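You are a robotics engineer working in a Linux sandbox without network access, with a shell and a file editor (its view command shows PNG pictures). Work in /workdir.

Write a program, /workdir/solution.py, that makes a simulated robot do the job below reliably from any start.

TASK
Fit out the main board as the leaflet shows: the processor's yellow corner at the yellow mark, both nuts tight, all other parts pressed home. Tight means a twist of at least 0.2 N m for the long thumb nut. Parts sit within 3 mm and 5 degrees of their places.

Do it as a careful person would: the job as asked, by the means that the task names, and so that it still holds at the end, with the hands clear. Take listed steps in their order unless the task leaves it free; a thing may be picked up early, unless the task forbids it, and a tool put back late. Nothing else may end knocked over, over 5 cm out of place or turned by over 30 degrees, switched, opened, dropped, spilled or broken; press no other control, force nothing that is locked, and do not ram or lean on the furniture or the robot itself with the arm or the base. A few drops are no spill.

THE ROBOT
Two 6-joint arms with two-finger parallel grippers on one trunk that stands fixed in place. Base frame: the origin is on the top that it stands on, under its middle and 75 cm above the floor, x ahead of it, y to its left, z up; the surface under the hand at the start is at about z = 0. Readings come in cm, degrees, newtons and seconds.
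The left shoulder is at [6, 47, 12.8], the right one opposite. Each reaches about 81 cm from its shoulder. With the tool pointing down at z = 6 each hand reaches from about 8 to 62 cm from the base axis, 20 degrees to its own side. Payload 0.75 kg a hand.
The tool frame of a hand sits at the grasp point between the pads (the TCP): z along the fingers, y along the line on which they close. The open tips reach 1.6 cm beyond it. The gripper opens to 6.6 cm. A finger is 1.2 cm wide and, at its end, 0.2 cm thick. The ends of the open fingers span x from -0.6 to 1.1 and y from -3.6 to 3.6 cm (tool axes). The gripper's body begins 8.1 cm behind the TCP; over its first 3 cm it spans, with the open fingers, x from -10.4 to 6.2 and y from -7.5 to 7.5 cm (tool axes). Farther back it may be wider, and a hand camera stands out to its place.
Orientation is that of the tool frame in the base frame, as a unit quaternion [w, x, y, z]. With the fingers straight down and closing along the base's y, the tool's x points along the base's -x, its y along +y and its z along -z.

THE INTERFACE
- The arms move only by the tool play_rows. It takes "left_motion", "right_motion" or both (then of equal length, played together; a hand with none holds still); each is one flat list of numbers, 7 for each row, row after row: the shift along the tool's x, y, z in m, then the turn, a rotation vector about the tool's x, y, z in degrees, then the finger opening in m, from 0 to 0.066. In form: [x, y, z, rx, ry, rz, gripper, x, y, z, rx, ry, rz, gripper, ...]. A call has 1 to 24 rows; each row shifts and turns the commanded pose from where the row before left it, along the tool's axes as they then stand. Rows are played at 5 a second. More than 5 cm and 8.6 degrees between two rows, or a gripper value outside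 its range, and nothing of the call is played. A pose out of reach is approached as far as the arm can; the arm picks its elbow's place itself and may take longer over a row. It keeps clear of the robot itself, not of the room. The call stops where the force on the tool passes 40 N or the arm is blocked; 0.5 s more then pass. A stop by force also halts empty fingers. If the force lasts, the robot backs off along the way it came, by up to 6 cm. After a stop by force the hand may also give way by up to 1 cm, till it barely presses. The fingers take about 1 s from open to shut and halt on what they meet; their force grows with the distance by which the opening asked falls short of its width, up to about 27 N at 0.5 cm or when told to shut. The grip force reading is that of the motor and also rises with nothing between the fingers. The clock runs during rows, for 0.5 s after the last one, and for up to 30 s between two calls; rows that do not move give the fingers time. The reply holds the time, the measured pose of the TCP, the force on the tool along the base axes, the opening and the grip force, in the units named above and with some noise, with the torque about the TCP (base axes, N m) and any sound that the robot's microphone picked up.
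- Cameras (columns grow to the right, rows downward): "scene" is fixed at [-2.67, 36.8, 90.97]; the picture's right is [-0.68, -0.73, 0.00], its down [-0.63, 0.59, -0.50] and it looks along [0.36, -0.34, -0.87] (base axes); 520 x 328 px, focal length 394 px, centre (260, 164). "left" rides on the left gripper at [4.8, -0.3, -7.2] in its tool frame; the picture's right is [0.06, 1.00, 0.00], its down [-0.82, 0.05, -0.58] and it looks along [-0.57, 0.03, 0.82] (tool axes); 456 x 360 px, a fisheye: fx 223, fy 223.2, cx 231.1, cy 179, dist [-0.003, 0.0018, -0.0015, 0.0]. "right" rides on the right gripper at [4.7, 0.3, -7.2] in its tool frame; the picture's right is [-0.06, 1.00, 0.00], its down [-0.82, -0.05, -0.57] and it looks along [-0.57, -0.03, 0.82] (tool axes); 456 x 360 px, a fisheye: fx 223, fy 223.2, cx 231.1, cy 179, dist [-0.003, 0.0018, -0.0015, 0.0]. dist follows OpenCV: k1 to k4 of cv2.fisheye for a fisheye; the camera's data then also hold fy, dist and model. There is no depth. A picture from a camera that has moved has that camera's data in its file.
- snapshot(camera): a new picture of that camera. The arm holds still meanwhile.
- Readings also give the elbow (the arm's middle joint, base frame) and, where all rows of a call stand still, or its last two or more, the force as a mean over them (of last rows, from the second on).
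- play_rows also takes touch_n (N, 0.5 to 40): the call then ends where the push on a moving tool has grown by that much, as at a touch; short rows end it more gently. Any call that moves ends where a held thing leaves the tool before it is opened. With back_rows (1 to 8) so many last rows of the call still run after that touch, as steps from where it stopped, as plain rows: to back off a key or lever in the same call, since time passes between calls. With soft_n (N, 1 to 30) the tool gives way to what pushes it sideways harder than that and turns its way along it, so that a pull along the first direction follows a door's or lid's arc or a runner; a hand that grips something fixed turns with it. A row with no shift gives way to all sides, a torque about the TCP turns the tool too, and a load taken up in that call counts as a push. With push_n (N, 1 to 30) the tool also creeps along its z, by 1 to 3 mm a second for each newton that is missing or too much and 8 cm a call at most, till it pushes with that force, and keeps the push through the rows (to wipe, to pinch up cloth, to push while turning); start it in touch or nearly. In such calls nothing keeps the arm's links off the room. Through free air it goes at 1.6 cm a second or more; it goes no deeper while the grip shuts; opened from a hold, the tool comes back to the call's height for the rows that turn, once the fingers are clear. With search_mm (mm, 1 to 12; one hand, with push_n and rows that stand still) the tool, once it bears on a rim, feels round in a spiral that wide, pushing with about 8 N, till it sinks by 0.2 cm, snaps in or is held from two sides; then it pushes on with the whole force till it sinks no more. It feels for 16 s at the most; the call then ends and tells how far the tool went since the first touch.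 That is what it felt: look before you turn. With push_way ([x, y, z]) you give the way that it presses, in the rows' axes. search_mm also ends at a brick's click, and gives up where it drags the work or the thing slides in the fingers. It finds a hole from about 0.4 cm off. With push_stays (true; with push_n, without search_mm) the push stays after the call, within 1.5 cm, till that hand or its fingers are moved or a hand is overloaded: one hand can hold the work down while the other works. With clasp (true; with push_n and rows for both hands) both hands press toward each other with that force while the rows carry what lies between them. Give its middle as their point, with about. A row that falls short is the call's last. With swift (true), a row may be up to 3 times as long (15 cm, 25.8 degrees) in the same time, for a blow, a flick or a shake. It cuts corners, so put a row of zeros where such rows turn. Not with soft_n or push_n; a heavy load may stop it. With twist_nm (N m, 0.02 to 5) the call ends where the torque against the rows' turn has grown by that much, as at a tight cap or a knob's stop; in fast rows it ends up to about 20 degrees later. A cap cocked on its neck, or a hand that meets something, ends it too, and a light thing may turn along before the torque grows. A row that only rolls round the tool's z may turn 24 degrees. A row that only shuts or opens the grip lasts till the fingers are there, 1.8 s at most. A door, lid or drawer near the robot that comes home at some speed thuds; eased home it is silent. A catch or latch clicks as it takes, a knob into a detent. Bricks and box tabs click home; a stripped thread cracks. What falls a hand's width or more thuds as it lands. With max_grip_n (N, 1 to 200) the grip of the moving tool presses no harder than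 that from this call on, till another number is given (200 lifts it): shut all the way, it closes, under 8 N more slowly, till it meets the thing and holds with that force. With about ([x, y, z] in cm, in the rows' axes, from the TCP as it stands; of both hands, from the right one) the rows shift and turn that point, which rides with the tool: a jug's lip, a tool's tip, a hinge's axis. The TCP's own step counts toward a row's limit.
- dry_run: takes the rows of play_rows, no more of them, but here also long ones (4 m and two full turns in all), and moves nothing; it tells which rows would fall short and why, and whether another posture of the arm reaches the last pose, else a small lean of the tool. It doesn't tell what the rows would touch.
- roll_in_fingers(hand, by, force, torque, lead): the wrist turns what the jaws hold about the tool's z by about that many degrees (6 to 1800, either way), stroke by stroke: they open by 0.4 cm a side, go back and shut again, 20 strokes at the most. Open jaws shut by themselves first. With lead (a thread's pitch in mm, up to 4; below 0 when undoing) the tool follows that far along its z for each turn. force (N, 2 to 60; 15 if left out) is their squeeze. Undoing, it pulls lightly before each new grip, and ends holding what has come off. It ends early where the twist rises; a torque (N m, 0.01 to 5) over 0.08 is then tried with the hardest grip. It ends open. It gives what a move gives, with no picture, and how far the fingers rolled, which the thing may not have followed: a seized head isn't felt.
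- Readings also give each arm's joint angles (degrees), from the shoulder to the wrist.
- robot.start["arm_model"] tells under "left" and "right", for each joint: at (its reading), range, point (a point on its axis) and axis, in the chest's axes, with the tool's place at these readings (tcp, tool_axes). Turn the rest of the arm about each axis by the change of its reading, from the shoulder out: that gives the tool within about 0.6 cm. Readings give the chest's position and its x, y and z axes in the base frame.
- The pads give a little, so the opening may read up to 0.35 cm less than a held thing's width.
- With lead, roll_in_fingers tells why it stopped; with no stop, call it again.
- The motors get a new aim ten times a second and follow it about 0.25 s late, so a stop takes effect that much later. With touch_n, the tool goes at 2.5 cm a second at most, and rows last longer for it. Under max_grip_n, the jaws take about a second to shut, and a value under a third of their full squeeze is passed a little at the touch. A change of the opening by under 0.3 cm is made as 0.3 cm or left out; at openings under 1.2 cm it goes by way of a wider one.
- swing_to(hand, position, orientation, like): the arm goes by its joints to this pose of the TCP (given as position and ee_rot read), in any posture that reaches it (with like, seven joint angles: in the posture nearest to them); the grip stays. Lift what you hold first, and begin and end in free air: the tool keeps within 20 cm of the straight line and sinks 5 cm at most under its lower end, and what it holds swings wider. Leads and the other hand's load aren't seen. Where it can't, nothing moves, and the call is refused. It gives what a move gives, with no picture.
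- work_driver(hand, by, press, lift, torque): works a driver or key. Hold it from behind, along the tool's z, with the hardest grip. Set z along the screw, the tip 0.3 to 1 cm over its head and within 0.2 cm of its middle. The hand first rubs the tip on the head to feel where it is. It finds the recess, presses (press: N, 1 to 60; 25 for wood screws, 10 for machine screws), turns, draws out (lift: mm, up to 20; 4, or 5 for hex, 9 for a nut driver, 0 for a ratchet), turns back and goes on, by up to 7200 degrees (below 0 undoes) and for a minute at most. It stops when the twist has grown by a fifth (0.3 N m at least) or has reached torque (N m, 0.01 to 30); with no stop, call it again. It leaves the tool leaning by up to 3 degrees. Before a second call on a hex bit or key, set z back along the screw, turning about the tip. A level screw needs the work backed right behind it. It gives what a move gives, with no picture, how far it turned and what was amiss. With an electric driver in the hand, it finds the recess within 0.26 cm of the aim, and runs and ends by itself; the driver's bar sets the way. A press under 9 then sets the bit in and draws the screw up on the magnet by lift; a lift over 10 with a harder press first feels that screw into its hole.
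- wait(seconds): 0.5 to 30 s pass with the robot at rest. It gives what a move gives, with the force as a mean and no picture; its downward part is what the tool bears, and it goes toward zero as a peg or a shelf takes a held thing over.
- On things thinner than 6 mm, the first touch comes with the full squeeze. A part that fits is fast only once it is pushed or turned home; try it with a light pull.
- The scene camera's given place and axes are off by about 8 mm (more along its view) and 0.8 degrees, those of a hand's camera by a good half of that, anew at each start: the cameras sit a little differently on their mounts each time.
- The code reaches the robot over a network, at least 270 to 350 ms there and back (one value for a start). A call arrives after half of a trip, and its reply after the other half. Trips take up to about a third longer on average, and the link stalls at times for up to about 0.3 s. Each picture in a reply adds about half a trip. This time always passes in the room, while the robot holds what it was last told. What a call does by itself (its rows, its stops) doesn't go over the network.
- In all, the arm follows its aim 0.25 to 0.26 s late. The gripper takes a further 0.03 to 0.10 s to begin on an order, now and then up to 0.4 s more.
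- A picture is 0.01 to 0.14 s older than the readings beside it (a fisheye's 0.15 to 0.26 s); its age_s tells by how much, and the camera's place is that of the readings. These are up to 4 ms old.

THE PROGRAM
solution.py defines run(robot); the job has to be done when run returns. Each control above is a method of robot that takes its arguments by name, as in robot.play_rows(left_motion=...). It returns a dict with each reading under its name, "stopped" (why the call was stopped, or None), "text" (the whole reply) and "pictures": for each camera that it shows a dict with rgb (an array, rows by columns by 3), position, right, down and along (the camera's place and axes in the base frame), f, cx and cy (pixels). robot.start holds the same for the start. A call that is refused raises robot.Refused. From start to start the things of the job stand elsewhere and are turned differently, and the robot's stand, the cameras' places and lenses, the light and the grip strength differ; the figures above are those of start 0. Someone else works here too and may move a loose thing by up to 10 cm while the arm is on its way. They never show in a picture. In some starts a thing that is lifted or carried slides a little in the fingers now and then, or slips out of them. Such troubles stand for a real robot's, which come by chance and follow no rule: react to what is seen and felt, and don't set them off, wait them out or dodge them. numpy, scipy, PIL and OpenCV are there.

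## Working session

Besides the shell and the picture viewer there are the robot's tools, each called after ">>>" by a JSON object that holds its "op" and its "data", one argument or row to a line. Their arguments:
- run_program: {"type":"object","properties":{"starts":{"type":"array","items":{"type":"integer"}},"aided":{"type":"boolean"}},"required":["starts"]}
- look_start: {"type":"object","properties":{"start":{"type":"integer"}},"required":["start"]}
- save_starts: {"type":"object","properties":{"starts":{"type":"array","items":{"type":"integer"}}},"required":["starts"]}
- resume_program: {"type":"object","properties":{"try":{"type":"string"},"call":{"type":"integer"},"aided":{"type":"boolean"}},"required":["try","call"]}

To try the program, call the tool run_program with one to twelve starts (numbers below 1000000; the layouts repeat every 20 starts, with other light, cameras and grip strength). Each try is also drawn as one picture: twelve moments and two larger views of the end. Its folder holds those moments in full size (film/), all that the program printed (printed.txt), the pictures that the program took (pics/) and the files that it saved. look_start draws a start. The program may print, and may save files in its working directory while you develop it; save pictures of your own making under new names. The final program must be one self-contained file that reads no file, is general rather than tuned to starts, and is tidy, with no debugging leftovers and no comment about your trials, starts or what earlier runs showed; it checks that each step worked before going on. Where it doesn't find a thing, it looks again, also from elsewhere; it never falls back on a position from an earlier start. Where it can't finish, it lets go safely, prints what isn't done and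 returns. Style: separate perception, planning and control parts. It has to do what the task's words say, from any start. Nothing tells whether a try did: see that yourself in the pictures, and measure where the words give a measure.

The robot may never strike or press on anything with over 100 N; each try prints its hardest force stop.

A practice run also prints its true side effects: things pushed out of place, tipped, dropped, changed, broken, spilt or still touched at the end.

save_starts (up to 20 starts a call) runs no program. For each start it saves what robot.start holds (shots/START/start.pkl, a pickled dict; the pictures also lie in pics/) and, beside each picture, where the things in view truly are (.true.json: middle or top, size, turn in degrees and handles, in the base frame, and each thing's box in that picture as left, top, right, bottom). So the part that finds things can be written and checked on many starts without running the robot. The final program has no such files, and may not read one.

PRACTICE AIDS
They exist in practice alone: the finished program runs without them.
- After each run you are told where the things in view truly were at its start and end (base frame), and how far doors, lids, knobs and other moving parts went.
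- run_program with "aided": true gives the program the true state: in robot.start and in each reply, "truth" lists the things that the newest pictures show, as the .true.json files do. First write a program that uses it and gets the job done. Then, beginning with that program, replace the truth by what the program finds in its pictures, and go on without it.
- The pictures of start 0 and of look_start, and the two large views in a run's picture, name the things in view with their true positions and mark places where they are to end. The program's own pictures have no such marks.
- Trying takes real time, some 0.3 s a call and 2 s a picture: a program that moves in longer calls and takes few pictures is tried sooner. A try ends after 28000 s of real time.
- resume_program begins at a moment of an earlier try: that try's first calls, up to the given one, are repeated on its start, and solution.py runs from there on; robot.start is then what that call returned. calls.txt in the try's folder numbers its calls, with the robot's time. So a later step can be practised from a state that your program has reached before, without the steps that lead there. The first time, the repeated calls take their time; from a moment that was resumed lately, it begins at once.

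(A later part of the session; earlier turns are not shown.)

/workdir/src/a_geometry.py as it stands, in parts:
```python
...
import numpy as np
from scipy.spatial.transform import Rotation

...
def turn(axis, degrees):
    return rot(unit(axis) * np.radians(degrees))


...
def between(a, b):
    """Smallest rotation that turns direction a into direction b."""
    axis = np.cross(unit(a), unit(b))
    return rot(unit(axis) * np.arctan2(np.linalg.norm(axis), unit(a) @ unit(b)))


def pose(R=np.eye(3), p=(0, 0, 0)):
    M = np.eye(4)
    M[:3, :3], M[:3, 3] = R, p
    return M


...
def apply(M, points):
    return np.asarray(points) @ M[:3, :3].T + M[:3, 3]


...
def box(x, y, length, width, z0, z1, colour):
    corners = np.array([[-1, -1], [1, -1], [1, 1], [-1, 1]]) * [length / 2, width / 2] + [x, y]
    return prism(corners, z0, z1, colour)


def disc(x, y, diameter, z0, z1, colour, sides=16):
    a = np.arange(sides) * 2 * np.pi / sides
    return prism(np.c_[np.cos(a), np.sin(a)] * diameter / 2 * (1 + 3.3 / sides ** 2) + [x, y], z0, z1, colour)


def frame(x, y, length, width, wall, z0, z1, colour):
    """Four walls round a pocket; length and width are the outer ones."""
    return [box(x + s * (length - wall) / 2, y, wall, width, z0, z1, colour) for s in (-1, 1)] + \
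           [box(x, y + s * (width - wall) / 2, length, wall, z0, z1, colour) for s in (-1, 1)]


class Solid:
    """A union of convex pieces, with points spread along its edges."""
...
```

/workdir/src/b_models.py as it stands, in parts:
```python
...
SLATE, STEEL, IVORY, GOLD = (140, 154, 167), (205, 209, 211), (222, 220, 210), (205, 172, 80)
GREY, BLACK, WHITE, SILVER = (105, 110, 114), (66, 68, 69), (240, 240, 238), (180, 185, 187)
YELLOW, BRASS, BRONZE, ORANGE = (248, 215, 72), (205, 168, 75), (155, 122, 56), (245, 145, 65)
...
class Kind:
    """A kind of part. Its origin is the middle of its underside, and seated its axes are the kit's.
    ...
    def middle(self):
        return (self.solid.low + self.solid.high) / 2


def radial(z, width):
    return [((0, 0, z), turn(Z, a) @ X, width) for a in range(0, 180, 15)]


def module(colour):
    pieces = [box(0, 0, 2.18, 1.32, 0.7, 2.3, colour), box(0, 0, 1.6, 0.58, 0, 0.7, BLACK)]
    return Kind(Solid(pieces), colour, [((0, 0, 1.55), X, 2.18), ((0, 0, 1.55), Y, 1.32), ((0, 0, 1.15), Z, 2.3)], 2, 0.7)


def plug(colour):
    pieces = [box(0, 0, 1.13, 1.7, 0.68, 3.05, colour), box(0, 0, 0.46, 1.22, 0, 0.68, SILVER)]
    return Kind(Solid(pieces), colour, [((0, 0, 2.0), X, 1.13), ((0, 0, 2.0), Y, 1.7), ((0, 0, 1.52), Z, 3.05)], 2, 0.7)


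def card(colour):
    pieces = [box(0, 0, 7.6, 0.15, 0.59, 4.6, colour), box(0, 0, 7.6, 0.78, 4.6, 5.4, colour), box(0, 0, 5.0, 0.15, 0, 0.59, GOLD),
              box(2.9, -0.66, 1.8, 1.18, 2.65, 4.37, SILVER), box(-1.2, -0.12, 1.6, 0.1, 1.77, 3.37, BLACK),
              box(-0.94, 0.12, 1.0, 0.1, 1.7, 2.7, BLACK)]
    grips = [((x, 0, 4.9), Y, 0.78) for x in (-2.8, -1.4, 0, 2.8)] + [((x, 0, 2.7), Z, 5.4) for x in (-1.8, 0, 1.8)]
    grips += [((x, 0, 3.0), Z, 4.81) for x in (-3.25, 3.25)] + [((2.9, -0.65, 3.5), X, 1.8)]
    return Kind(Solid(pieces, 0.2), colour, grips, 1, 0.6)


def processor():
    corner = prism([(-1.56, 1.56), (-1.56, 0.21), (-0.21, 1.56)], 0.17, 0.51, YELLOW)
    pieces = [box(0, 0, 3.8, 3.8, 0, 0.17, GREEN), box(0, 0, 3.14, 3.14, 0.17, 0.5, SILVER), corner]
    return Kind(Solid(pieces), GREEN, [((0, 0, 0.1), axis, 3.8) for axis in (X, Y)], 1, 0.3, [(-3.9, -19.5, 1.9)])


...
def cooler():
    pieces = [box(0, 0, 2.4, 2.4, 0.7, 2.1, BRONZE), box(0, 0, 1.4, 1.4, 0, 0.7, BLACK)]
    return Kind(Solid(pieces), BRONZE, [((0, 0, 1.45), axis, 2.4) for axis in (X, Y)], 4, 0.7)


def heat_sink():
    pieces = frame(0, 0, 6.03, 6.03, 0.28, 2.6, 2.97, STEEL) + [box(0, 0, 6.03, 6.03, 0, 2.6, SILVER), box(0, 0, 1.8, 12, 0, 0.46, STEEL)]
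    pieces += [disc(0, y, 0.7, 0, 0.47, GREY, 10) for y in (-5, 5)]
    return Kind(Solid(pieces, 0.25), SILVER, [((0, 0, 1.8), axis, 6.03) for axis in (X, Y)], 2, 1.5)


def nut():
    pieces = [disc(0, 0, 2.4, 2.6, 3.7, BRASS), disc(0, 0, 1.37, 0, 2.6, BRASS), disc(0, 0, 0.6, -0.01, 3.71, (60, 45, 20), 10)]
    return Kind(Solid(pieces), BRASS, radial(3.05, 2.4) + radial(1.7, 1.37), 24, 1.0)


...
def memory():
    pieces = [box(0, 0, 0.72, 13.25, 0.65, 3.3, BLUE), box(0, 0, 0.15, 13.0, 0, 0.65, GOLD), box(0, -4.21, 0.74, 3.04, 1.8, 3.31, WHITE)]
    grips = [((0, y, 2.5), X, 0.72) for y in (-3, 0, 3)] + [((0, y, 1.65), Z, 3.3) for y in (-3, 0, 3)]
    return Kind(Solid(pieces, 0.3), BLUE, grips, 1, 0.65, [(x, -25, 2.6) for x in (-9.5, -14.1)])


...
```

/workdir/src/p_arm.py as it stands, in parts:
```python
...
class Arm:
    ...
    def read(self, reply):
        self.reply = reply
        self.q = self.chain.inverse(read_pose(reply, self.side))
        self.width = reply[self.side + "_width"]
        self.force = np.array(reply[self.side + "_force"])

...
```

View /workdir/v/a.png

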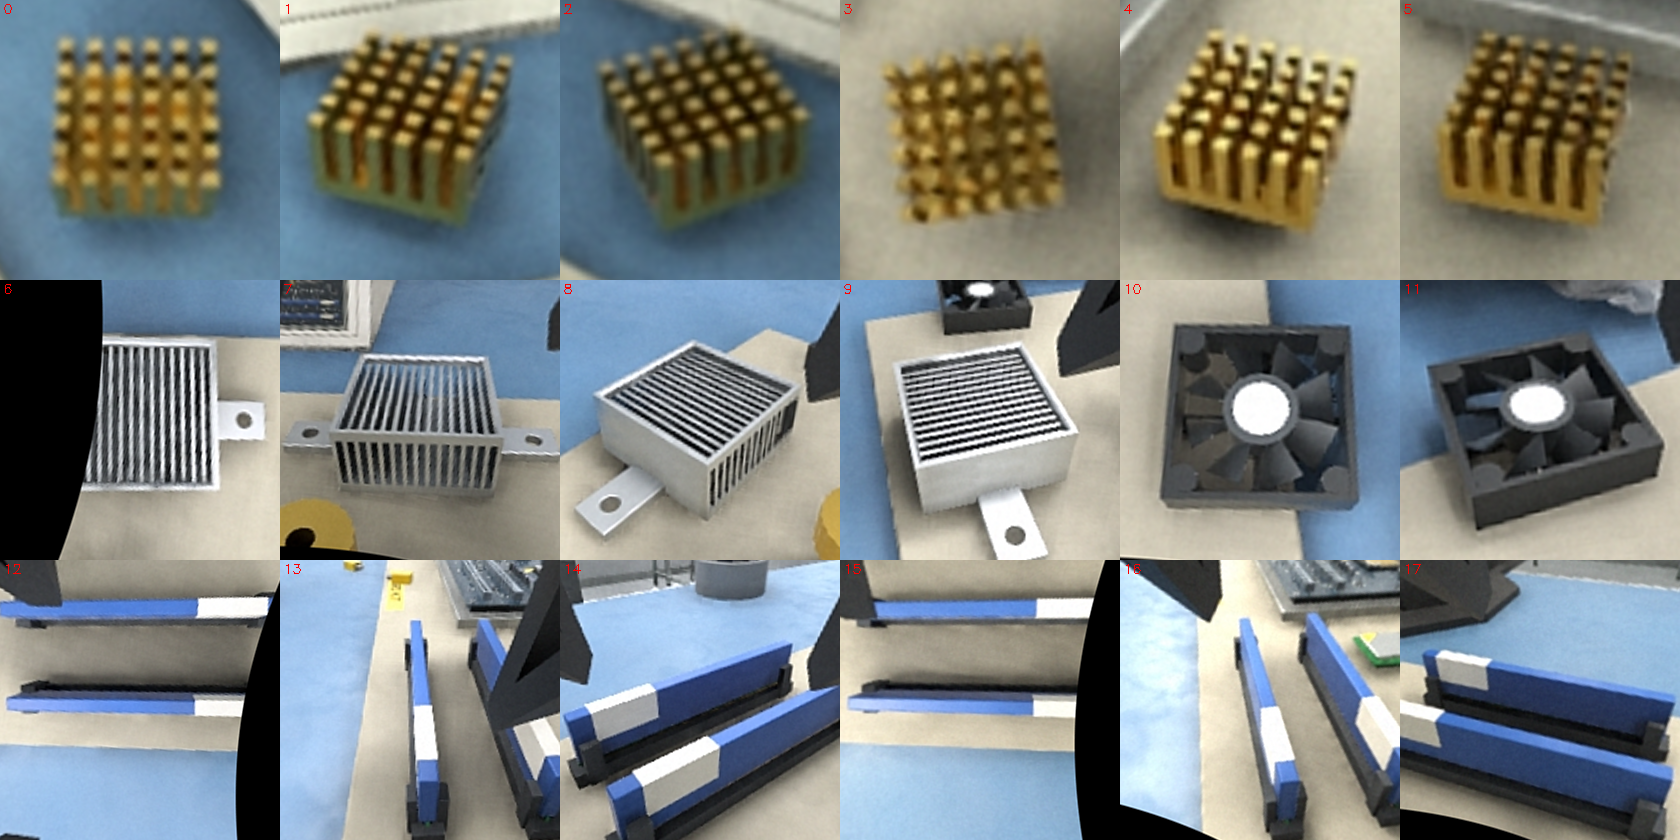

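```bash
cd /workdir; python3 - <<'E'
s=open('src/b_models.py').read()
s=s.replace('''    pieces = [box(0, 0, 2.4, 2.4, 0.7, 2.1, BRONZE), box(0, 0, 1.4, 1.4, 0, 0.7, BLACK)]
    return Kind(Solid(pieces), BRONZE,''','''    pieces = [box(0, 0, 2.4, 2.4, 0.7, 0.95, BRONZE), box(0, 0, 1.4, 1.4, 0, 0.7, BLACK), box(0, 0, 2.2, 2.2, 0.95, 1.85, (95, 72, 30))]
    pieces += [box(x, y, 0.25, 0.25, 0.95, 2.1, BRASS) for x, y in itertools.product(np.linspace(-1.075, 1.075, 6), repeat=2)]
    return Kind(Solid(pieces, 0.25), BRONZE,''')
s=s.replace('''frame(0, 0, 6.03, 6.03, 0.28, 2.6, 2.97, STEEL) + [box(0, 0, 6.03, 6.03, 0, 2.6, SILVER), box(0, 0, 1.8, 12, 0, 0.46, STEEL)]
''','''frame(0, 0, 6.03, 6.03, 0.28, 2.65, 2.97, STEEL) + [box(0, 0, 5.9, 5.7, 0.4, 2.65, GREY), box(0, 0, 1.8, 12, 0, 0.4, STEEL)]
    pieces += [box(0, 0, 6.03, 6.03, 0, 0.4, STEEL)] + [box(0, y, 6.03, 0.16, 0.4, 2.65, STEEL) for y in (-2.935, 2.935)]
''').replace("disc(0, y, 0.7, 0, 0.47, GREY, 10)","disc(0, y, 0.7, 0, 0.41, GREY, 10)")
s=s.replace("[(-3.9, -19.5, 1.9)]","[(-3.9, -19.5, 1.6)]").replace("[(x, -25, 2.6) for","[(x, -25, 1.0) for").replace("colour, grips, 1, 0.6)","colour, grips, 1, 0.6, [(7, y, 1.0) for y in (28, 33.5)])").replace("24, 1.0)","24, 1.0, [(2.5, y, 0.8) for y in (-17.5, -22.7)])")
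s=s.replace('''        return (self.solid.low + self.solid.high) / 2
''','''        return (self.solid.low + self.solid.high) / 2

    @functools.cached_property
    def rests(self):
        """The poses in which it stands firmly on level ground at z = 0, with its middle over the origin."""
        corners = self.solid.corners
        volumes = [ConvexHull(piece.corners).volume for piece in self.solid.pieces]
        weight, rests = np.average(self.solid.centres, 0, volumes), []
        for *down, offset in ConvexHull(corners).equations:
            R = between(down, -Z) if down[2] < 0.999 else turn(X, 180)
            turned = (corners - weight) @ R.T
            base = cv2.convexHull(turned[turned[:, 2] < turned[:, 2].min() + 0.02, :2].astype(np.float32))
            firm = cv2.pointPolygonTest(base, (0, 0), True) > -0.12 * turned[:, 2].min()
            if firm and all(M[2, :3] @ R[2] < 0.995 for M in rests):
                rests.append(pose(R, [*(-R @ self.middle())[:2], -offset]))
        return rests
''')
open('src/b_models.py','w').write(s)
s=open('src/a_geometry.py').read()
s=s.replace("from scipy.spatial.transform","from scipy.spatial import ConvexHull\nfrom scipy.spatial.transform")
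open('src/a_geometry.py','w').write(s)
E
cd dev; cat > t9.py <<'E'
from tp import *
for k,n in NAME.items(): print(n,[(M[2,:3].round(2).tolist(),round(apply(M,k.middle())[2],2)) for M in k.rests])
E
python3 t9.py
```

```text
processor [([0.0, 0.0, -1.0], np.float64(0.25)), ([0.0, 0.0, 1.0], np.float64(0.26))]
beeper [([0.56, 0.83, 0.0], np.float64(0.69)), ([-0.98, 0.2, 0.0], np.float64(0.69)), ([0.0, 0.0, 1.0], np.float64(1.04)), ([-0.98, -0.2, 0.0], np.float64(0.69)), ([-0.2, 0.98, 0.0], np.float64(0.69)), ([0.2, 0.98, 0.0], np.float64(0.69)), ([-0.56, 0.83, 0.0], np.float64(0.69)), ([-0.83, 0.56, 0.0], np.float64(0.69)), ([-0.56, -0.83, 0.0], np.float64(0.69)), ([-0.83, -0.56, 0.0], np.float64(0.69)), ([-0.2, -0.98, 0.0], np.float64(0.69)), ([0.83, 0.56, 0.0], np.float64(0.69)), ([0.98, 0.2, 0.0], np.float64(0.69)), ([0.83, -0.56, 0.0], np.float64(0.69)), ([0.98, -0.2, 0.0], np.float64(0.69)), ([0.0, 0.0, -1.0], np.float64(1.04)), ([0.56, -0.83, 0.0], np.float64(0.69)), ([0.2, -0.98, 0.0], np.float64(0.69))]
chipset cooler [([0.0, 1.0, 0.0], np.float64(1.2)), ([0.0, 0.81, 0.58], np.float64(1.18)), ([1.0, 0.0, 0.0], np.float64(1.2)), ([0.0, 0.0, -1.0], np.float64(1.05)), ([0.0, -1.0, 0.0], np.float64(1.2)), ([-1.0, 0.0, 0.0], np.float64(1.2)), ([-0.81, 0.0, 0.58], np.float64(1.18)), ([0.81, 0.0, 0.58], np.float64(1.18)), ([0.0, -0.81, 0.58], np.float64(1.18)), ([0.0, 0.0, 1.0], np.float64(1.05))]
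teal module [([0.0, 1.0, 0.0], np.float64(0.66)), ([-1.0, 0.0, 0.0], np.float64(1.09)), ([0.0, 0.0, -1.0], np.float64(1.15)), ([1.0, 0.0, 0.0], np.float64(1.09)), ([0.0, -1.0, 0.0], np.float64(0.66)), ([0.0, 0.0, 1.0], np.float64(1.15))]
purple module [([0.0, 1.0, 0.0], np.float64(0.66)), ([-1.0, 0.0, 0.0], np.float64(1.09)), ([0.0, 0.0, -1.0], np.float64(1.15)), ([1.0, 0.0, 0.0], np.float64(1.09)), ([0.0, -1.0, 0.0], np.float64(0.66)), ([0.0, 0.0, 1.0], np.float64(1.15))]
orange module [([0.0, 1.0, 0.0], np.float64(0.66)), ([-1.0, 0.0, 0.0], np.float64(1.09)), ([0.0, 0.0, -1.0], np.float64(1.15)), ([1.0, 0.0, 0.0], np.float64(1.09)), ([0.0, -1.0, 0.0], np.float64(0.66)), ([0.0, 0.0, 1.0], np.float64(1.15))]
white plug [([0.0, 1.0, 0.0], np.float64(0.85)), ([-1.0, 0.0, 0.0], np.float64(0.57)), ([1.0, 0.0, 0.0], np.float64(0.57)), ([0.0, 0.0, -1.0], np.float64(1.52)), ([0.0, -1.0, 0.0], np.float64(0.85)), ([0.0, 0.0, 1.0], np.float64(1.52))]
yellow plug [([0.0, 1.0, 0.0], np.float64(0.85)), ([-1.0, 0.0, 0.0], np.float64(0.57)), ([1.0, 0.0, 0.0], np.float64(0.57)), ([0.0, 0.0, -1.0], np.float64(1.52)), ([0.0, -1.0, 0.0], np.float64(0.85)), ([0.0, 0.0, 1.0], np.float64(1.52))]
heat sink [([1.0, 0.0, 0.0], np.float64(3.02)), ([0.0, 0.0, -1.0], np.float64(1.48)), ([-1.0, 0.0, 0.0], np.float64(3.02)), ([0.0, 0.0, 1.0], np.float64(1.48))]
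nut [([-0.03, 0.01, 1.0], np.float64(1.87)), ([0.0, 0.0, -1.0], np.float64(1.86)), ([-0.96, 0.19, 0.19], np.float64(1.02)), ([-0.19, 0.96, 0.19], np.float64(1.02)), ([0.55, 0.82, 0.19], np.float64(1.02)), ([0.19, 0.96, 0.19], np.float64(1.02)), ([0.96, -0.19, 0.19], np.float64(1.02)), ([0.82, -0.55, 0.19], np.float64(1.02)), ([-0.19, -0.96, 0.19], np.float64(1.02)), ([-0.55, -0.82, 0.19], np.float64(1.02)), ([-0.82, 0.55, 0.19], np.float64(1.02)), ([-0.55, 0.82, 0.19], np.float64(1.02)), ([-0.82, -0.55, 0.19], np.float64(1.02)), ([-0.96, -0.19, 0.19], np.float64(1.02)), ([0.55, -0.82, 0.19], np.float64(1.02)), ([0.19, -0.96, 0.19], np.float64(1.02)), ([0.82, 0.55, 0.19], np.float64(1.02)), ([0.96, 0.19, 0.19], np.float64(1.02))]
fan [([0.0, 0.0, -1.0], np.float64(0.75)), ([0.0, 0.0, 1.0], np.float64(0.74)), ([1.0, 0.0, 0.0], np.float64(2.7)), ([0.0, -1.0, 0.0], np.float64(2.7)), ([0.0, 1.0, 0.0], np.float64(2.7)), ([-1.0, 0.0, 0.0], np.float64(2.7))]
memory module [([-1.0, 0.0, 0.01], np.float64(0.37)), ([1.0, 0.0, 0.01], np.float64(0.37)), ([0.0, 0.0, -1.0], np.float64(1.72))]
red card [([0.15, 0.99, 0.0], np.float64(0.52)), ([0.0, -1.0, 0.07], np.float64(0.69)), ([-1.0, 0.0, 0.0], np.float64(3.8))]
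green card [([0.15, 0.99, 0.0], np.float64(0.52)), ([0.0, -1.0, 0.07], np.float64(0.69)), ([-1.0, 0.0, 0.0], np.float64(3.8))]
```

```bash
cd /workdir; ls; ls src dev; wc -l src/*
```

```text
dev
pics
runs
shots
solution.py
src
start0
v
dev:
__pycache__
ba.py
base.py
boardP.pkl
boardfit.py
cal.py
eng.py
fing.py
fix.py
fix2.py
fix3.py
found.pkl
kfit.py
kfit2.py
other.pkl
partobs.pkl
parts.py
px.pkl
show.py
survey5.py
t1.py
t2.py
t3.py
t4.py
t5.py
t6.py
t7.py
t8.py
t9.py
tc.py
tf.py
tp.py

src:
a_geometry.py
b_models.py
c_kinematics.py
d_camera.py
e_calibration.py
f_scene.py
g_finding.py
j_room.py
p_arm.py
q_worker.py
  184 src/a_geometry.py
  197 src/b_models.py
   81 src/c_kinematics.py
  166 src/d_camera.py
  250 src/e_calibration.py
   95 src/f_scene.py
  231 src/g_finding.py
  103 src/j_room.py
   63 src/p_arm.py
   65 src/q_worker.py
 1435 total
```

```bash
cd /workdir/src; cat a_geometry* b_models*
```

```text
import functools
import itertools
from dataclasses import dataclass, field

import cv2
import numpy as np
from scipy.spatial import ConvexHull
from scipy.spatial.transform import Rotation

# ======================================================================================
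# Geometry. Lengths are in cm; a pose is a 4 x 4 matrix.
# ======================================================================================

X, Y, Z = np.eye(3)


def unit(v):
    v = np.asarray(v, float)
    return v / (np.linalg.norm(v, axis=-1, keepdims=True) + 1e-12)


def rot(v):
    """Rotation matrix of a rotation vector in radians."""
    return cv2.Rodrigues(np.asarray(v, float))[0]


def turn(axis, degrees):
    return rot(unit(axis) * np.radians(degrees))


def rotvec(R):
    return Rotation.from_matrix(R[:3, :3]).as_rotvec()


def angle(R):
    """Angle of a rotation in degrees."""
    return np.degrees(np.arccos(np.clip((np.trace(R[:3, :3]) - 1) / 2, -1, 1)))


def between(a, b):
    """Smallest rotation that turns direction a into direction b."""
    axis = np.cross(unit(a), unit(b))
    return rot(unit(axis) * np.arctan2(np.linalg.norm(axis), unit(a) @ unit(b)))


def pose(R=np.eye(3), p=(0, 0, 0)):
    M = np.eye(4)
    M[:3, :3], M[:3, 3] = R, p
    return M


def shift(p):
    return pose(p=p)


def inv(M):
    return pose(M[:3, :3].T, -M[:3, :3].T @ M[:3, 3])


def apply(M, points):
    return np.asarray(points) @ M[:3, :3].T + M[:3, 3]


def nudge(M, d):
    """Pose M shifted by d[:3] and turned about its own origin by d[3:], in world axes."""
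    return pose(rot(d[3:]) @ M[:3, :3], M[:3, 3] + d[:3])


def difference(A, B):
    """The nudge that takes B to A."""
    return np.r_[A[:3, 3] - B[:3, 3], rotvec(A[:3, :3] @ B[:3, :3].T)]


def blend(A, B, s):
    return nudge(A, s * difference(B, A))


class Piece:
    """A convex body between two rings of corners."""

    def __init__(self, low, high, colour):
        low, high = np.asarray(low, float), np.asarray(high, float)
        n = len(low)
        nxt = np.roll(np.arange(n), -1)
        self.colour = np.array(colour, float)
        self.corners = np.vstack([low, high])
        self.centre = self.corners.mean(0)
        self.radius = np.linalg.norm(self.corners - self.centre, axis=1).max()
        sides = np.cross(high[nxt] - low, high - low[nxt])
        caps = [np.cross(r - r[0], r[nxt] - r[0]).sum(0) for r in (low, high)]
        normals = unit(np.vstack([sides, caps]))
        on = np.vstack([(low + high + low[nxt] + high[nxt]) / 4, low.mean(0), high.mean(0)])
        self.normals = normals * np.sign(((on - self.centre) * normals).sum(1))[:, None]
        self.offsets = (on * self.normals).sum(1)
        self.round = n > 8
        self.edges = [edge for i in range(n) for edge in (
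            (i, nxt[i], i, n, False), (n + i, n + nxt[i], i, n + 1, False), (i, n + i, i, (i - 1) % n, self.round))]


def prism(outline, z0, z1, colour):
    outline = np.asarray(outline, float)
    return Piece(np.c_[outline, np.full(len(outline), z0)], np.c_[outline, np.full(len(outline), z1)], colour)


def box(x, y, length, width, z0, z1, colour):
    corners = np.array([[-1, -1], [1, -1], [1, 1], [-1, 1]]) * [length / 2, width / 2] + [x, y]
    return prism(corners, z0, z1, colour)


def disc(x, y, diameter, z0, z1, colour, sides=16):
    a = np.arange(sides) * 2 * np.pi / sides
    return prism(np.c_[np.cos(a), np.sin(a)] * diameter / 2 * (1 + 3.3 / sides ** 2) + [x, y], z0, z1, colour)


def frame(x, y, length, width, wall, z0, z1, colour):
    """Four walls round a pocket; length and width are the outer ones."""
    return [box(x + s * (length - wall) / 2, y, wall, width, z0, z1, colour) for s in (-1, 1)] + \
           [box(x, y + s * (width - wall) / 2, length, wall, z0, z1, colour) for s in (-1, 1)]


class Solid:
    """A union of convex pieces, with points spread along its edges."""

    def __init__(self, pieces, spacing=0.15):
        self.pieces = pieces
        self.corners = np.vstack([p.corners for p in pieces])
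        self.low, self.high = self.corners.min(0), self.corners.max(0)
        self.centres = np.array([p.centre for p in pieces])
        self.radii = np.array([p.radius for p in pieces])
        self.radius = np.linalg.norm(self.corners, axis=1).max()
        rows, first = [], 0
        for piece in pieces:
            for i, j, a, b, smooth in piece.edges:
                count = max(1, round(np.linalg.norm(piece.corners[i] - piece.corners[j]) / spacing))
                rows += [(first + i, first + j, (k + 0.5) / count, smooth, *piece.normals[a], *piece.normals[b])
                         for k in range(count)]
            first += len(piece.corners)
        rows = np.array(rows)
        self.ends, self.share, self.smooth = rows[:, :2].astype(int), rows[:, 2:3], rows[:, 3] > 0
        self.flanks = rows[:, 4:].reshape(-1, 2, 3)
        start, end = self.corners[self.ends[:, 0]], self.corners[self.ends[:, 1]]
        self.points, self.tangents = start + self.share * (end - start), unit(end - start)

    def clearance(self, points, reach=3.0):
        """Roughly how far each point (own axes) is from the solid, up to reach; below 0 inside."""
        gap = np.full(len(points), reach)
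        low, high = points.min(0) - reach, points.max(0) + reach
        for piece in self.pieces:
            if (piece.corners.max(0) > low).all() and (piece.corners.min(0) < high).all():
                gap = np.minimum(gap, (points @ piece.normals.T - piece.offsets).max(1))
        return gap


@dataclass
class Hits:
    """What rays meet first: distance, index of the body, its colour, the face's normal and a number for the face."""
    depth: np.ndarray
    body: np.ndarray
    colour: np.ndarray
    normal: np.ndarray
    face: np.ndarray


def cast(bodies, origin, rays):
    """Casts unit rays from one origin at (solid, pose) pairs."""
    n = len(rays)
    hits = Hits(np.full(n, 1e3), np.full(n, -1), np.full((n, 3), 255.0), np.zeros((n, 3)), np.full(n, -1))
    for index, (solid, M) in enumerate(bodies):
        o, v = apply(inv(M), origin), rays @ M[:3, :3]
        towards = solid.centres - o
        cone = np.sqrt(np.maximum((towards ** 2).sum(1) - solid.radii ** 2, 0))
        near = towards @ v.T >= np.where(cone > 0, cone, -1e3)[:, None]
        for k in np.flatnonzero(near.any(1)):
            piece, chosen = solid.pieces[k], np.flatnonzero(near[k])
            slope = piece.normals @ v[chosen].T
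            t = (piece.offsets - piece.normals @ o)[:, None] / np.where(np.abs(slope) < 1e-9, 1e-9, slope)
            entry = np.where(slope <= -1e-9, t, -1e3)
            enter = entry.max(0)
            ok = (enter > 0) & (enter < np.where(slope > -1e-9, t, 1e3).min(0)) & (enter < hits.depth[chosen])
            side, chosen = entry[:, ok].argmax(0), chosen[ok]
            hits.depth[chosen], hits.body[chosen], hits.colour[chosen] = enter[ok], index, piece.colour
            hits.normal[chosen] = piece.normals[side] @ M[:3, :3].T
            hits.face[chosen] = (index * 256 + k) * 32 + side
    return hits
# ======================================================================================
# Models. The world frame is the kit's: its origin lies on the table under the middle of
# the board, x runs toward the leaflet, y toward the card slots, z up.
# ======================================================================================

MAT_TOP, BOARD_TOP = 0.8, 3.0

TABLE, MAT, LAMINATE = (122, 160, 195), (200, 194, 175), (68, 84, 98)
SLATE, STEEL, IVORY, GOLD = (140, 154, 167), (205, 209, 211), (222, 220, 210), (205, 172, 80)
GREY, BLACK, WHITE, SILVER = (105, 110, 114), (66, 68, 69), (240, 240, 238), (180, 185, 187)
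YELLOW, BRASS, BRONZE, ORANGE = (248, 215, 72), (205, 168, 75), (155, 122, 56), (245, 145, 65)
RED, GREEN, TEAL, BLUE, PURPLE = (208, 80, 75), (75, 158, 95), (64, 183, 179), (92, 136, 215), (150, 103, 205)


def board_pieces():
    z = BOARD_TOP
    pieces = [box(0, 0, 19.0, 24.4, z - 0.16, z, LAMINATE), box(0, 0, 20.4, 25.8, MAT_TOP, 2.0, (160, 163, 160))]
    for y in (10.48, 7.27, 4.06):
        pieces += frame(6.65, y, 2.2, 1.2, 0.25, z, z + 0.76, SLATE)
    for y in (-0.77, -4.48, -8.19):
        pieces += frame(8.14, y, 1.03, 1.8, 0.25, z, z + 0.76, STEEL)
    pieces += frame(0.44, 4.04, 2.0, 2.0, 0.24, z, z + 0.76, SLATE) + frame(-5.98, 4.74, 1.4, 1.4, 0.24, z, z + 0.76, SLATE)
    for y in (10.47, 7.46):
        pieces += frame(-3.48, y, 5.7, 0.82, 0.3, z, z + 0.7, IVORY)
    for x in (-4.68, -7.48):
        pieces += frame(x, -4.49, 0.8, 13.6, 0.26, z, z + 0.7, SLATE)
    pieces += [box(2.25, -4.49, 4.82, 4.82, z, z + 0.38, (75, 75, 78)), box(2.25, -4.49, 3.22, 3.22, z, z + 0.39, GOLD)]
    for a, b in itertools.product((-1, 1), repeat=2):
        pieces += [box(2.25 + 2.24 * a, -4.49 + 1.8 * b, 0.36, 1.23, z + 0.38, z + 0.68, STEEL),
                   box(2.25 + 1.8 * a, -4.49 + 2.24 * b, 1.23, 0.36, z + 0.38, z + 0.68, STEEL)]
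    for y in (0.51, -9.49):
        pieces += [disc(2.25, y, 1.2, z, z + 0.9, (190, 192, 196)), disc(2.25, y, 0.57, z, z + 2.4, (200, 200, 205))]
    pieces += [box(2.44, 9.26, 1.16, 3.26, z, z + 0.01, WHITE),
               prism([(-0.98, -1.06), (-0.98, -2.43), (0.39, -1.06)], z, z + 0.01, YELLOW)]
    for y in -1.2 - 1.1 * np.arange(7):
        pieces += [disc(-2.36, y, 0.66, z, z + 0.76, (50, 55, 70), 10), disc(-2.36, y, 0.66, z + 0.76, z + 0.78, (200, 205, 230), 10)]
    return pieces


def mat_pieces():
    z = MAT_TOP
    pieces = [box(-1.5, 0, 32, 74, 0, z, MAT), box(-15.95, 0, 1.85, 15, z, z + 0.01, (228, 218, 107))]
    holders = [(-11, y, 1.55, 2.3) for y in (20, 26, 32)] + [(-4, y, 2.7, 1.7) for y in (20, 26, 32)]
    for x, y, length, width in holders + [(3.5, 20, 1.9, 1.9), (9.5, 20, 2.5, 2.5)]:
        pieces += frame(x, y, length, width, 0.49, z, z + 0.86, GREY)
    for y in (28, 33.5):
        pieces += frame(7, y, 7.5, 1.3, 0.51, z, z + 0.7, GREY)
        pieces += [box(7 + 3.4 * a, y + 0.3 * b, 0.78, 0.38, z, z + 2.05, GREY) for a in (-1, 1) for b in (-1, 1)]
    for x in (-9.5, -14.1):
        pieces += [box(x, -25, 1.2, 13.9, z, z + 0.7, BLACK)]
        pieces += [box(x + 0.58 * a, -25 + 6.13 * b, 0.4, 0.8, z, z + 2.17, BLACK) for a in (-1, 1) for b in (-1, 1)]
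    pieces += [box(-3.9, -19.5, 2.4, 2.4, z, z + 0.8, GREY)]
    return pieces + [disc(2.5, y, 0.5, z, z + 1.15, GREY) for y in (-17.5, -22.7)]


KIT = Solid(board_pieces() + mat_pieces(), 0.3)
GROUND = [(Solid([box(0, 0, 200, 300, -1, 0, TABLE)], 1000), np.eye(4))]

# The hand, in the tool's frame. A finger's sections are z, then x from and to, then y from and to, counted from the opening.
TIP = np.array([0.35, 0, 1.58])
WIDEST = 6.6
FINGER = np.array([(1.58, -0.16, 0.86, 0.02, 0.2), (-3.0, -1.9, 1.72, 0.39, 2.07), (-4.2, -2.5, 2.6, 0.48, 2.5),
                   (-5.4, -2.9, 2.8, 0.56, 2.7), (-7.7, -2.3, 2.2, 0.6, 2.7)])
HAND_BODY = [box(0, 0, 5.2, 14.8, -10.0, -7.7, BLACK), box(-0.9, -0.2, 5.4, 4.4, -13.5, -10.0, BLACK),
             disc(0, 0, 7.6, -22.0, -13.5, BLACK, 8),
             Piece(*[[(5.7, y, -7.4), (6.5, y, -8.8), (5.2, y, -9.7), (4.3, y, -8.3)] for y in (-1.0, 1.0)], BLACK),
             Piece(*[[(-10.6, y, -9.6), (-11.8, y, -12.0), (-7.6, y, -14.0), (-3.6, y, -13.6), (-3.6, y, -11.6)]
                     for y in (-2.3, 2.3)], BLACK)]


def finger_pieces(opening, sections=FINGER):
    rings = [[[(x, s * (opening / 2 + y), z) for x, y in ((x0, y0), (x1, y0), (x1, y1), (x0, y1))]
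              for z, x0, x1, y0, y1 in sections] for s in (-1, 1)]
    return [Piece(a, b, (45, 45, 47)) for finger in rings for a, b in zip(finger, finger[1:])]


@dataclass(eq=False)
class Kind:
    """A kind of part. Its origin is the middle of its underside, and seated its axes are the kit's.

    grips: where fingers can pinch it, as middle, closing axis and width. turns: how many ways round it fits.
    entry: how far above its seat it first meets its socket. tell: the colour that gives it away.
    packed: the places in the kit that are made for it."""
    solid: Solid
    tell: tuple
    grips: list
    turns: int
    entry: float
    packed: list = field(default_factory=list)

    def symmetries(self):
        return [pose(turn(Z, 360 * k / self.turns)) for k in range(self.turns)]

    def middle(self):
        return (self.solid.low + self.solid.high) / 2

    def rests(self):
        """The poses in which it stands firmly on level ground at z = 0, with its middle over the origin."""
        corners = self.solid.corners
        volumes = [ConvexHull(piece.corners).volume for piece in self.solid.pieces]
        weight, rests = np.average(self.solid.centres, 0, volumes), []
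        for *down, offset in ConvexHull(corners).equations:
            R = between(down, -Z) if down[2] < 0.999 else turn(X, 180)
            turned = (corners - weight) @ R.T
            base = cv2.convexHull(turned[turned[:, 2] < turned[:, 2].min() + 0.02, :2].astype(np.float32))
            firm = cv2.pointPolygonTest(base, (0, 0), True) > -0.12 * turned[:, 2].min()
            if firm and all(M[2, :3] @ R[2] < 0.995 for M in rests):
                rests.append(pose(R, [*(-R @ self.middle())[:2], -offset]))
        return rests


def radial(z, width):
    return [((0, 0, z), turn(Z, a) @ X, width) for a in range(0, 180, 15)]


def module(colour):
    pieces = [box(0, 0, 2.18, 1.32, 0.7, 2.3, colour), box(0, 0, 1.6, 0.58, 0, 0.7, BLACK)]
    return Kind(Solid(pieces), colour, [((0, 0, 1.55), X, 2.18), ((0, 0, 1.55), Y, 1.32), ((0, 0, 1.15), Z, 2.3)], 2, 0.7)


def plug(colour):
    pieces = [box(0, 0, 1.13, 1.7, 0.68, 3.05, colour), box(0, 0, 0.46, 1.22, 0, 0.68, SILVER)]
    return Kind(Solid(pieces), colour, [((0, 0, 2.0), X, 1.13), ((0, 0, 2.0), Y, 1.7), ((0, 0, 1.52), Z, 3.05)], 2, 0.7)


def card(colour):
    pieces = [box(0, 0, 7.6, 0.15, 0.59, 4.6, colour), box(0, 0, 7.6, 0.78, 4.6, 5.4, colour), box(0, 0, 5.0, 0.15, 0, 0.59, GOLD),
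              box(2.9, -0.66, 1.8, 1.18, 2.65, 4.37, SILVER), box(-1.2, -0.12, 1.6, 0.1, 1.77, 3.37, BLACK),
              box(-0.94, 0.12, 1.0, 0.1, 1.7, 2.7, BLACK)]
    grips = [((x, 0, 4.9), Y, 0.78) for x in (-2.8, -1.4, 0, 2.8)] + [((x, 0, 2.7), Z, 5.4) for x in (-1.8, 0, 1.8)]
    grips += [((x, 0, 3.0), Z, 4.81) for x in (-3.25, 3.25)] + [((2.9, -0.65, 3.5), X, 1.8)]
    return Kind(Solid(pieces, 0.2), colour, grips, 1, 0.6, [(7, y, 1.0) for y in (28, 33.5)])


def processor():
    corner = prism([(-1.56, 1.56), (-1.56, 0.21), (-0.21, 1.56)], 0.17, 0.51, YELLOW)
    pieces = [box(0, 0, 3.8, 3.8, 0, 0.17, GREEN), box(0, 0, 3.14, 3.14, 0.17, 0.5, SILVER), corner]
    return Kind(Solid(pieces), GREEN, [((0, 0, 0.1), axis, 3.8) for axis in (X, Y)], 1, 0.3, [(-3.9, -19.5, 1.6)])


def beeper():
    pieces = [disc(0, 0, 1.38, 0.68, 2.08, BLACK), box(0, 0, 0.8, 0.8, 0, 0.68, BLACK)]
    return Kind(Solid(pieces, 0.1), BLACK, radial(1.4, 1.38) + [((0, 0, 1.04), Z, 2.08)], 4, 0.7)


def cooler():
    pieces = [box(0, 0, 2.4, 2.4, 0.7, 0.95, BRONZE), box(0, 0, 1.4, 1.4, 0, 0.7, BLACK), box(0, 0, 2.2, 2.2, 0.95, 1.85, (95, 72, 30))]
    pieces += [box(x, y, 0.25, 0.25, 0.95, 2.1, BRASS) for x, y in itertools.product(np.linspace(-1.075, 1.075, 6), repeat=2)]
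    return Kind(Solid(pieces, 0.25), BRONZE, [((0, 0, 1.45), axis, 2.4) for axis in (X, Y)], 4, 0.7)


def heat_sink():
    pieces = frame(0, 0, 6.03, 6.03, 0.28, 2.65, 2.97, STEEL) + [box(0, 0, 5.9, 5.7, 0.4, 2.65, GREY), box(0, 0, 1.8, 12, 0, 0.4, STEEL)]
    pieces += [box(0, 0, 6.03, 6.03, 0, 0.4, STEEL)] + [box(0, y, 6.03, 0.16, 0.4, 2.65, STEEL) for y in (-2.935, 2.935)]
    pieces += [disc(0, y, 0.7, 0, 0.41, GREY, 10) for y in (-5, 5)]
    return Kind(Solid(pieces, 0.25), SILVER, [((0, 0, 1.8), axis, 6.03) for axis in (X, Y)], 2, 1.5)


def nut():
    pieces = [disc(0, 0, 2.4, 2.6, 3.7, BRASS), disc(0, 0, 1.37, 0, 2.6, BRASS), disc(0, 0, 0.6, -0.01, 3.71, (60, 45, 20), 10)]
    return Kind(Solid(pieces), BRASS, radial(3.05, 2.4) + radial(1.7, 1.37), 24, 1.0, [(2.5, y, 0.8) for y in (-17.5, -22.7)])


def fan():
    pieces = [box(0, 0, 5.4, 5.4, 0, 1.48, BLACK), disc(0, 0, 1.6, 0.1, 1.49, WHITE)]
    return Kind(Solid(pieces, 0.2), BLACK, [((0, 0, 0.95), axis, 5.4) for axis in (X, Y)], 4, 0.4)


def memory():
    pieces = [box(0, 0, 0.72, 13.25, 0.65, 3.3, BLUE), box(0, 0, 0.15, 13.0, 0, 0.65, GOLD), box(0, -4.21, 0.74, 3.04, 1.8, 3.31, WHITE)]
    grips = [((0, y, 2.5), X, 0.72) for y in (-3, 0, 3)] + [((0, y, 1.65), Z, 3.3) for y in (-3, 0, 3)]
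    return Kind(Solid(pieces, 0.3), BLUE, grips, 1, 0.65, [(x, -25, 1.0) for x in (-9.5, -14.1)])


PROCESSOR, SINK, NUT, FAN, MEMORY, YELLOW_PLUG = processor(), heat_sink(), nut(), fan(), memory(), plug(YELLOW)

# The leaflet's steps in their order: name, kind and seat.
STEPS = [
    ("processor", PROCESSOR, (2.25, -4.49, 3.39)),
    ("beeper", beeper(), (-5.98, 4.74, 3.06)),
    ("chipset cooler", cooler(), (0.44, 4.04, 3.06)),
    ("teal module", module(TEAL), (6.65, 4.06, 3.06)),
    ("purple module", module(PURPLE), (6.65, 7.27, 3.06)),
    ("orange module", module(ORANGE), (6.65, 10.48, 3.06)),
    ("white plug", plug(WHITE), (8.14, -8.19, 3.06)),
    ("first yellow plug", YELLOW_PLUG, (8.14, -4.48, 3.06)),
    ("second yellow plug", YELLOW_PLUG, (8.14, -0.77, 3.06)),
    ("heat sink", SINK, (2.25, -4.49, 3.9)),
    ("first nut", NUT, (2.25, 0.51, 4.36)),
    ("second nut", NUT, (2.25, -9.49, 4.36)),
    ("fan", FAN, (2.25, -4.49, 6.5)),
    ("first memory module", MEMORY, (-4.68, -4.49, 3.06)),
    ("second memory module", MEMORY, (-7.48, -4.49, 3.06)),
    ("red card", card(RED), (-3.48, 7.46, 3.08)),
    ("green card", card(GREEN), (-3.48, 10.47, 3.08)),
]
```

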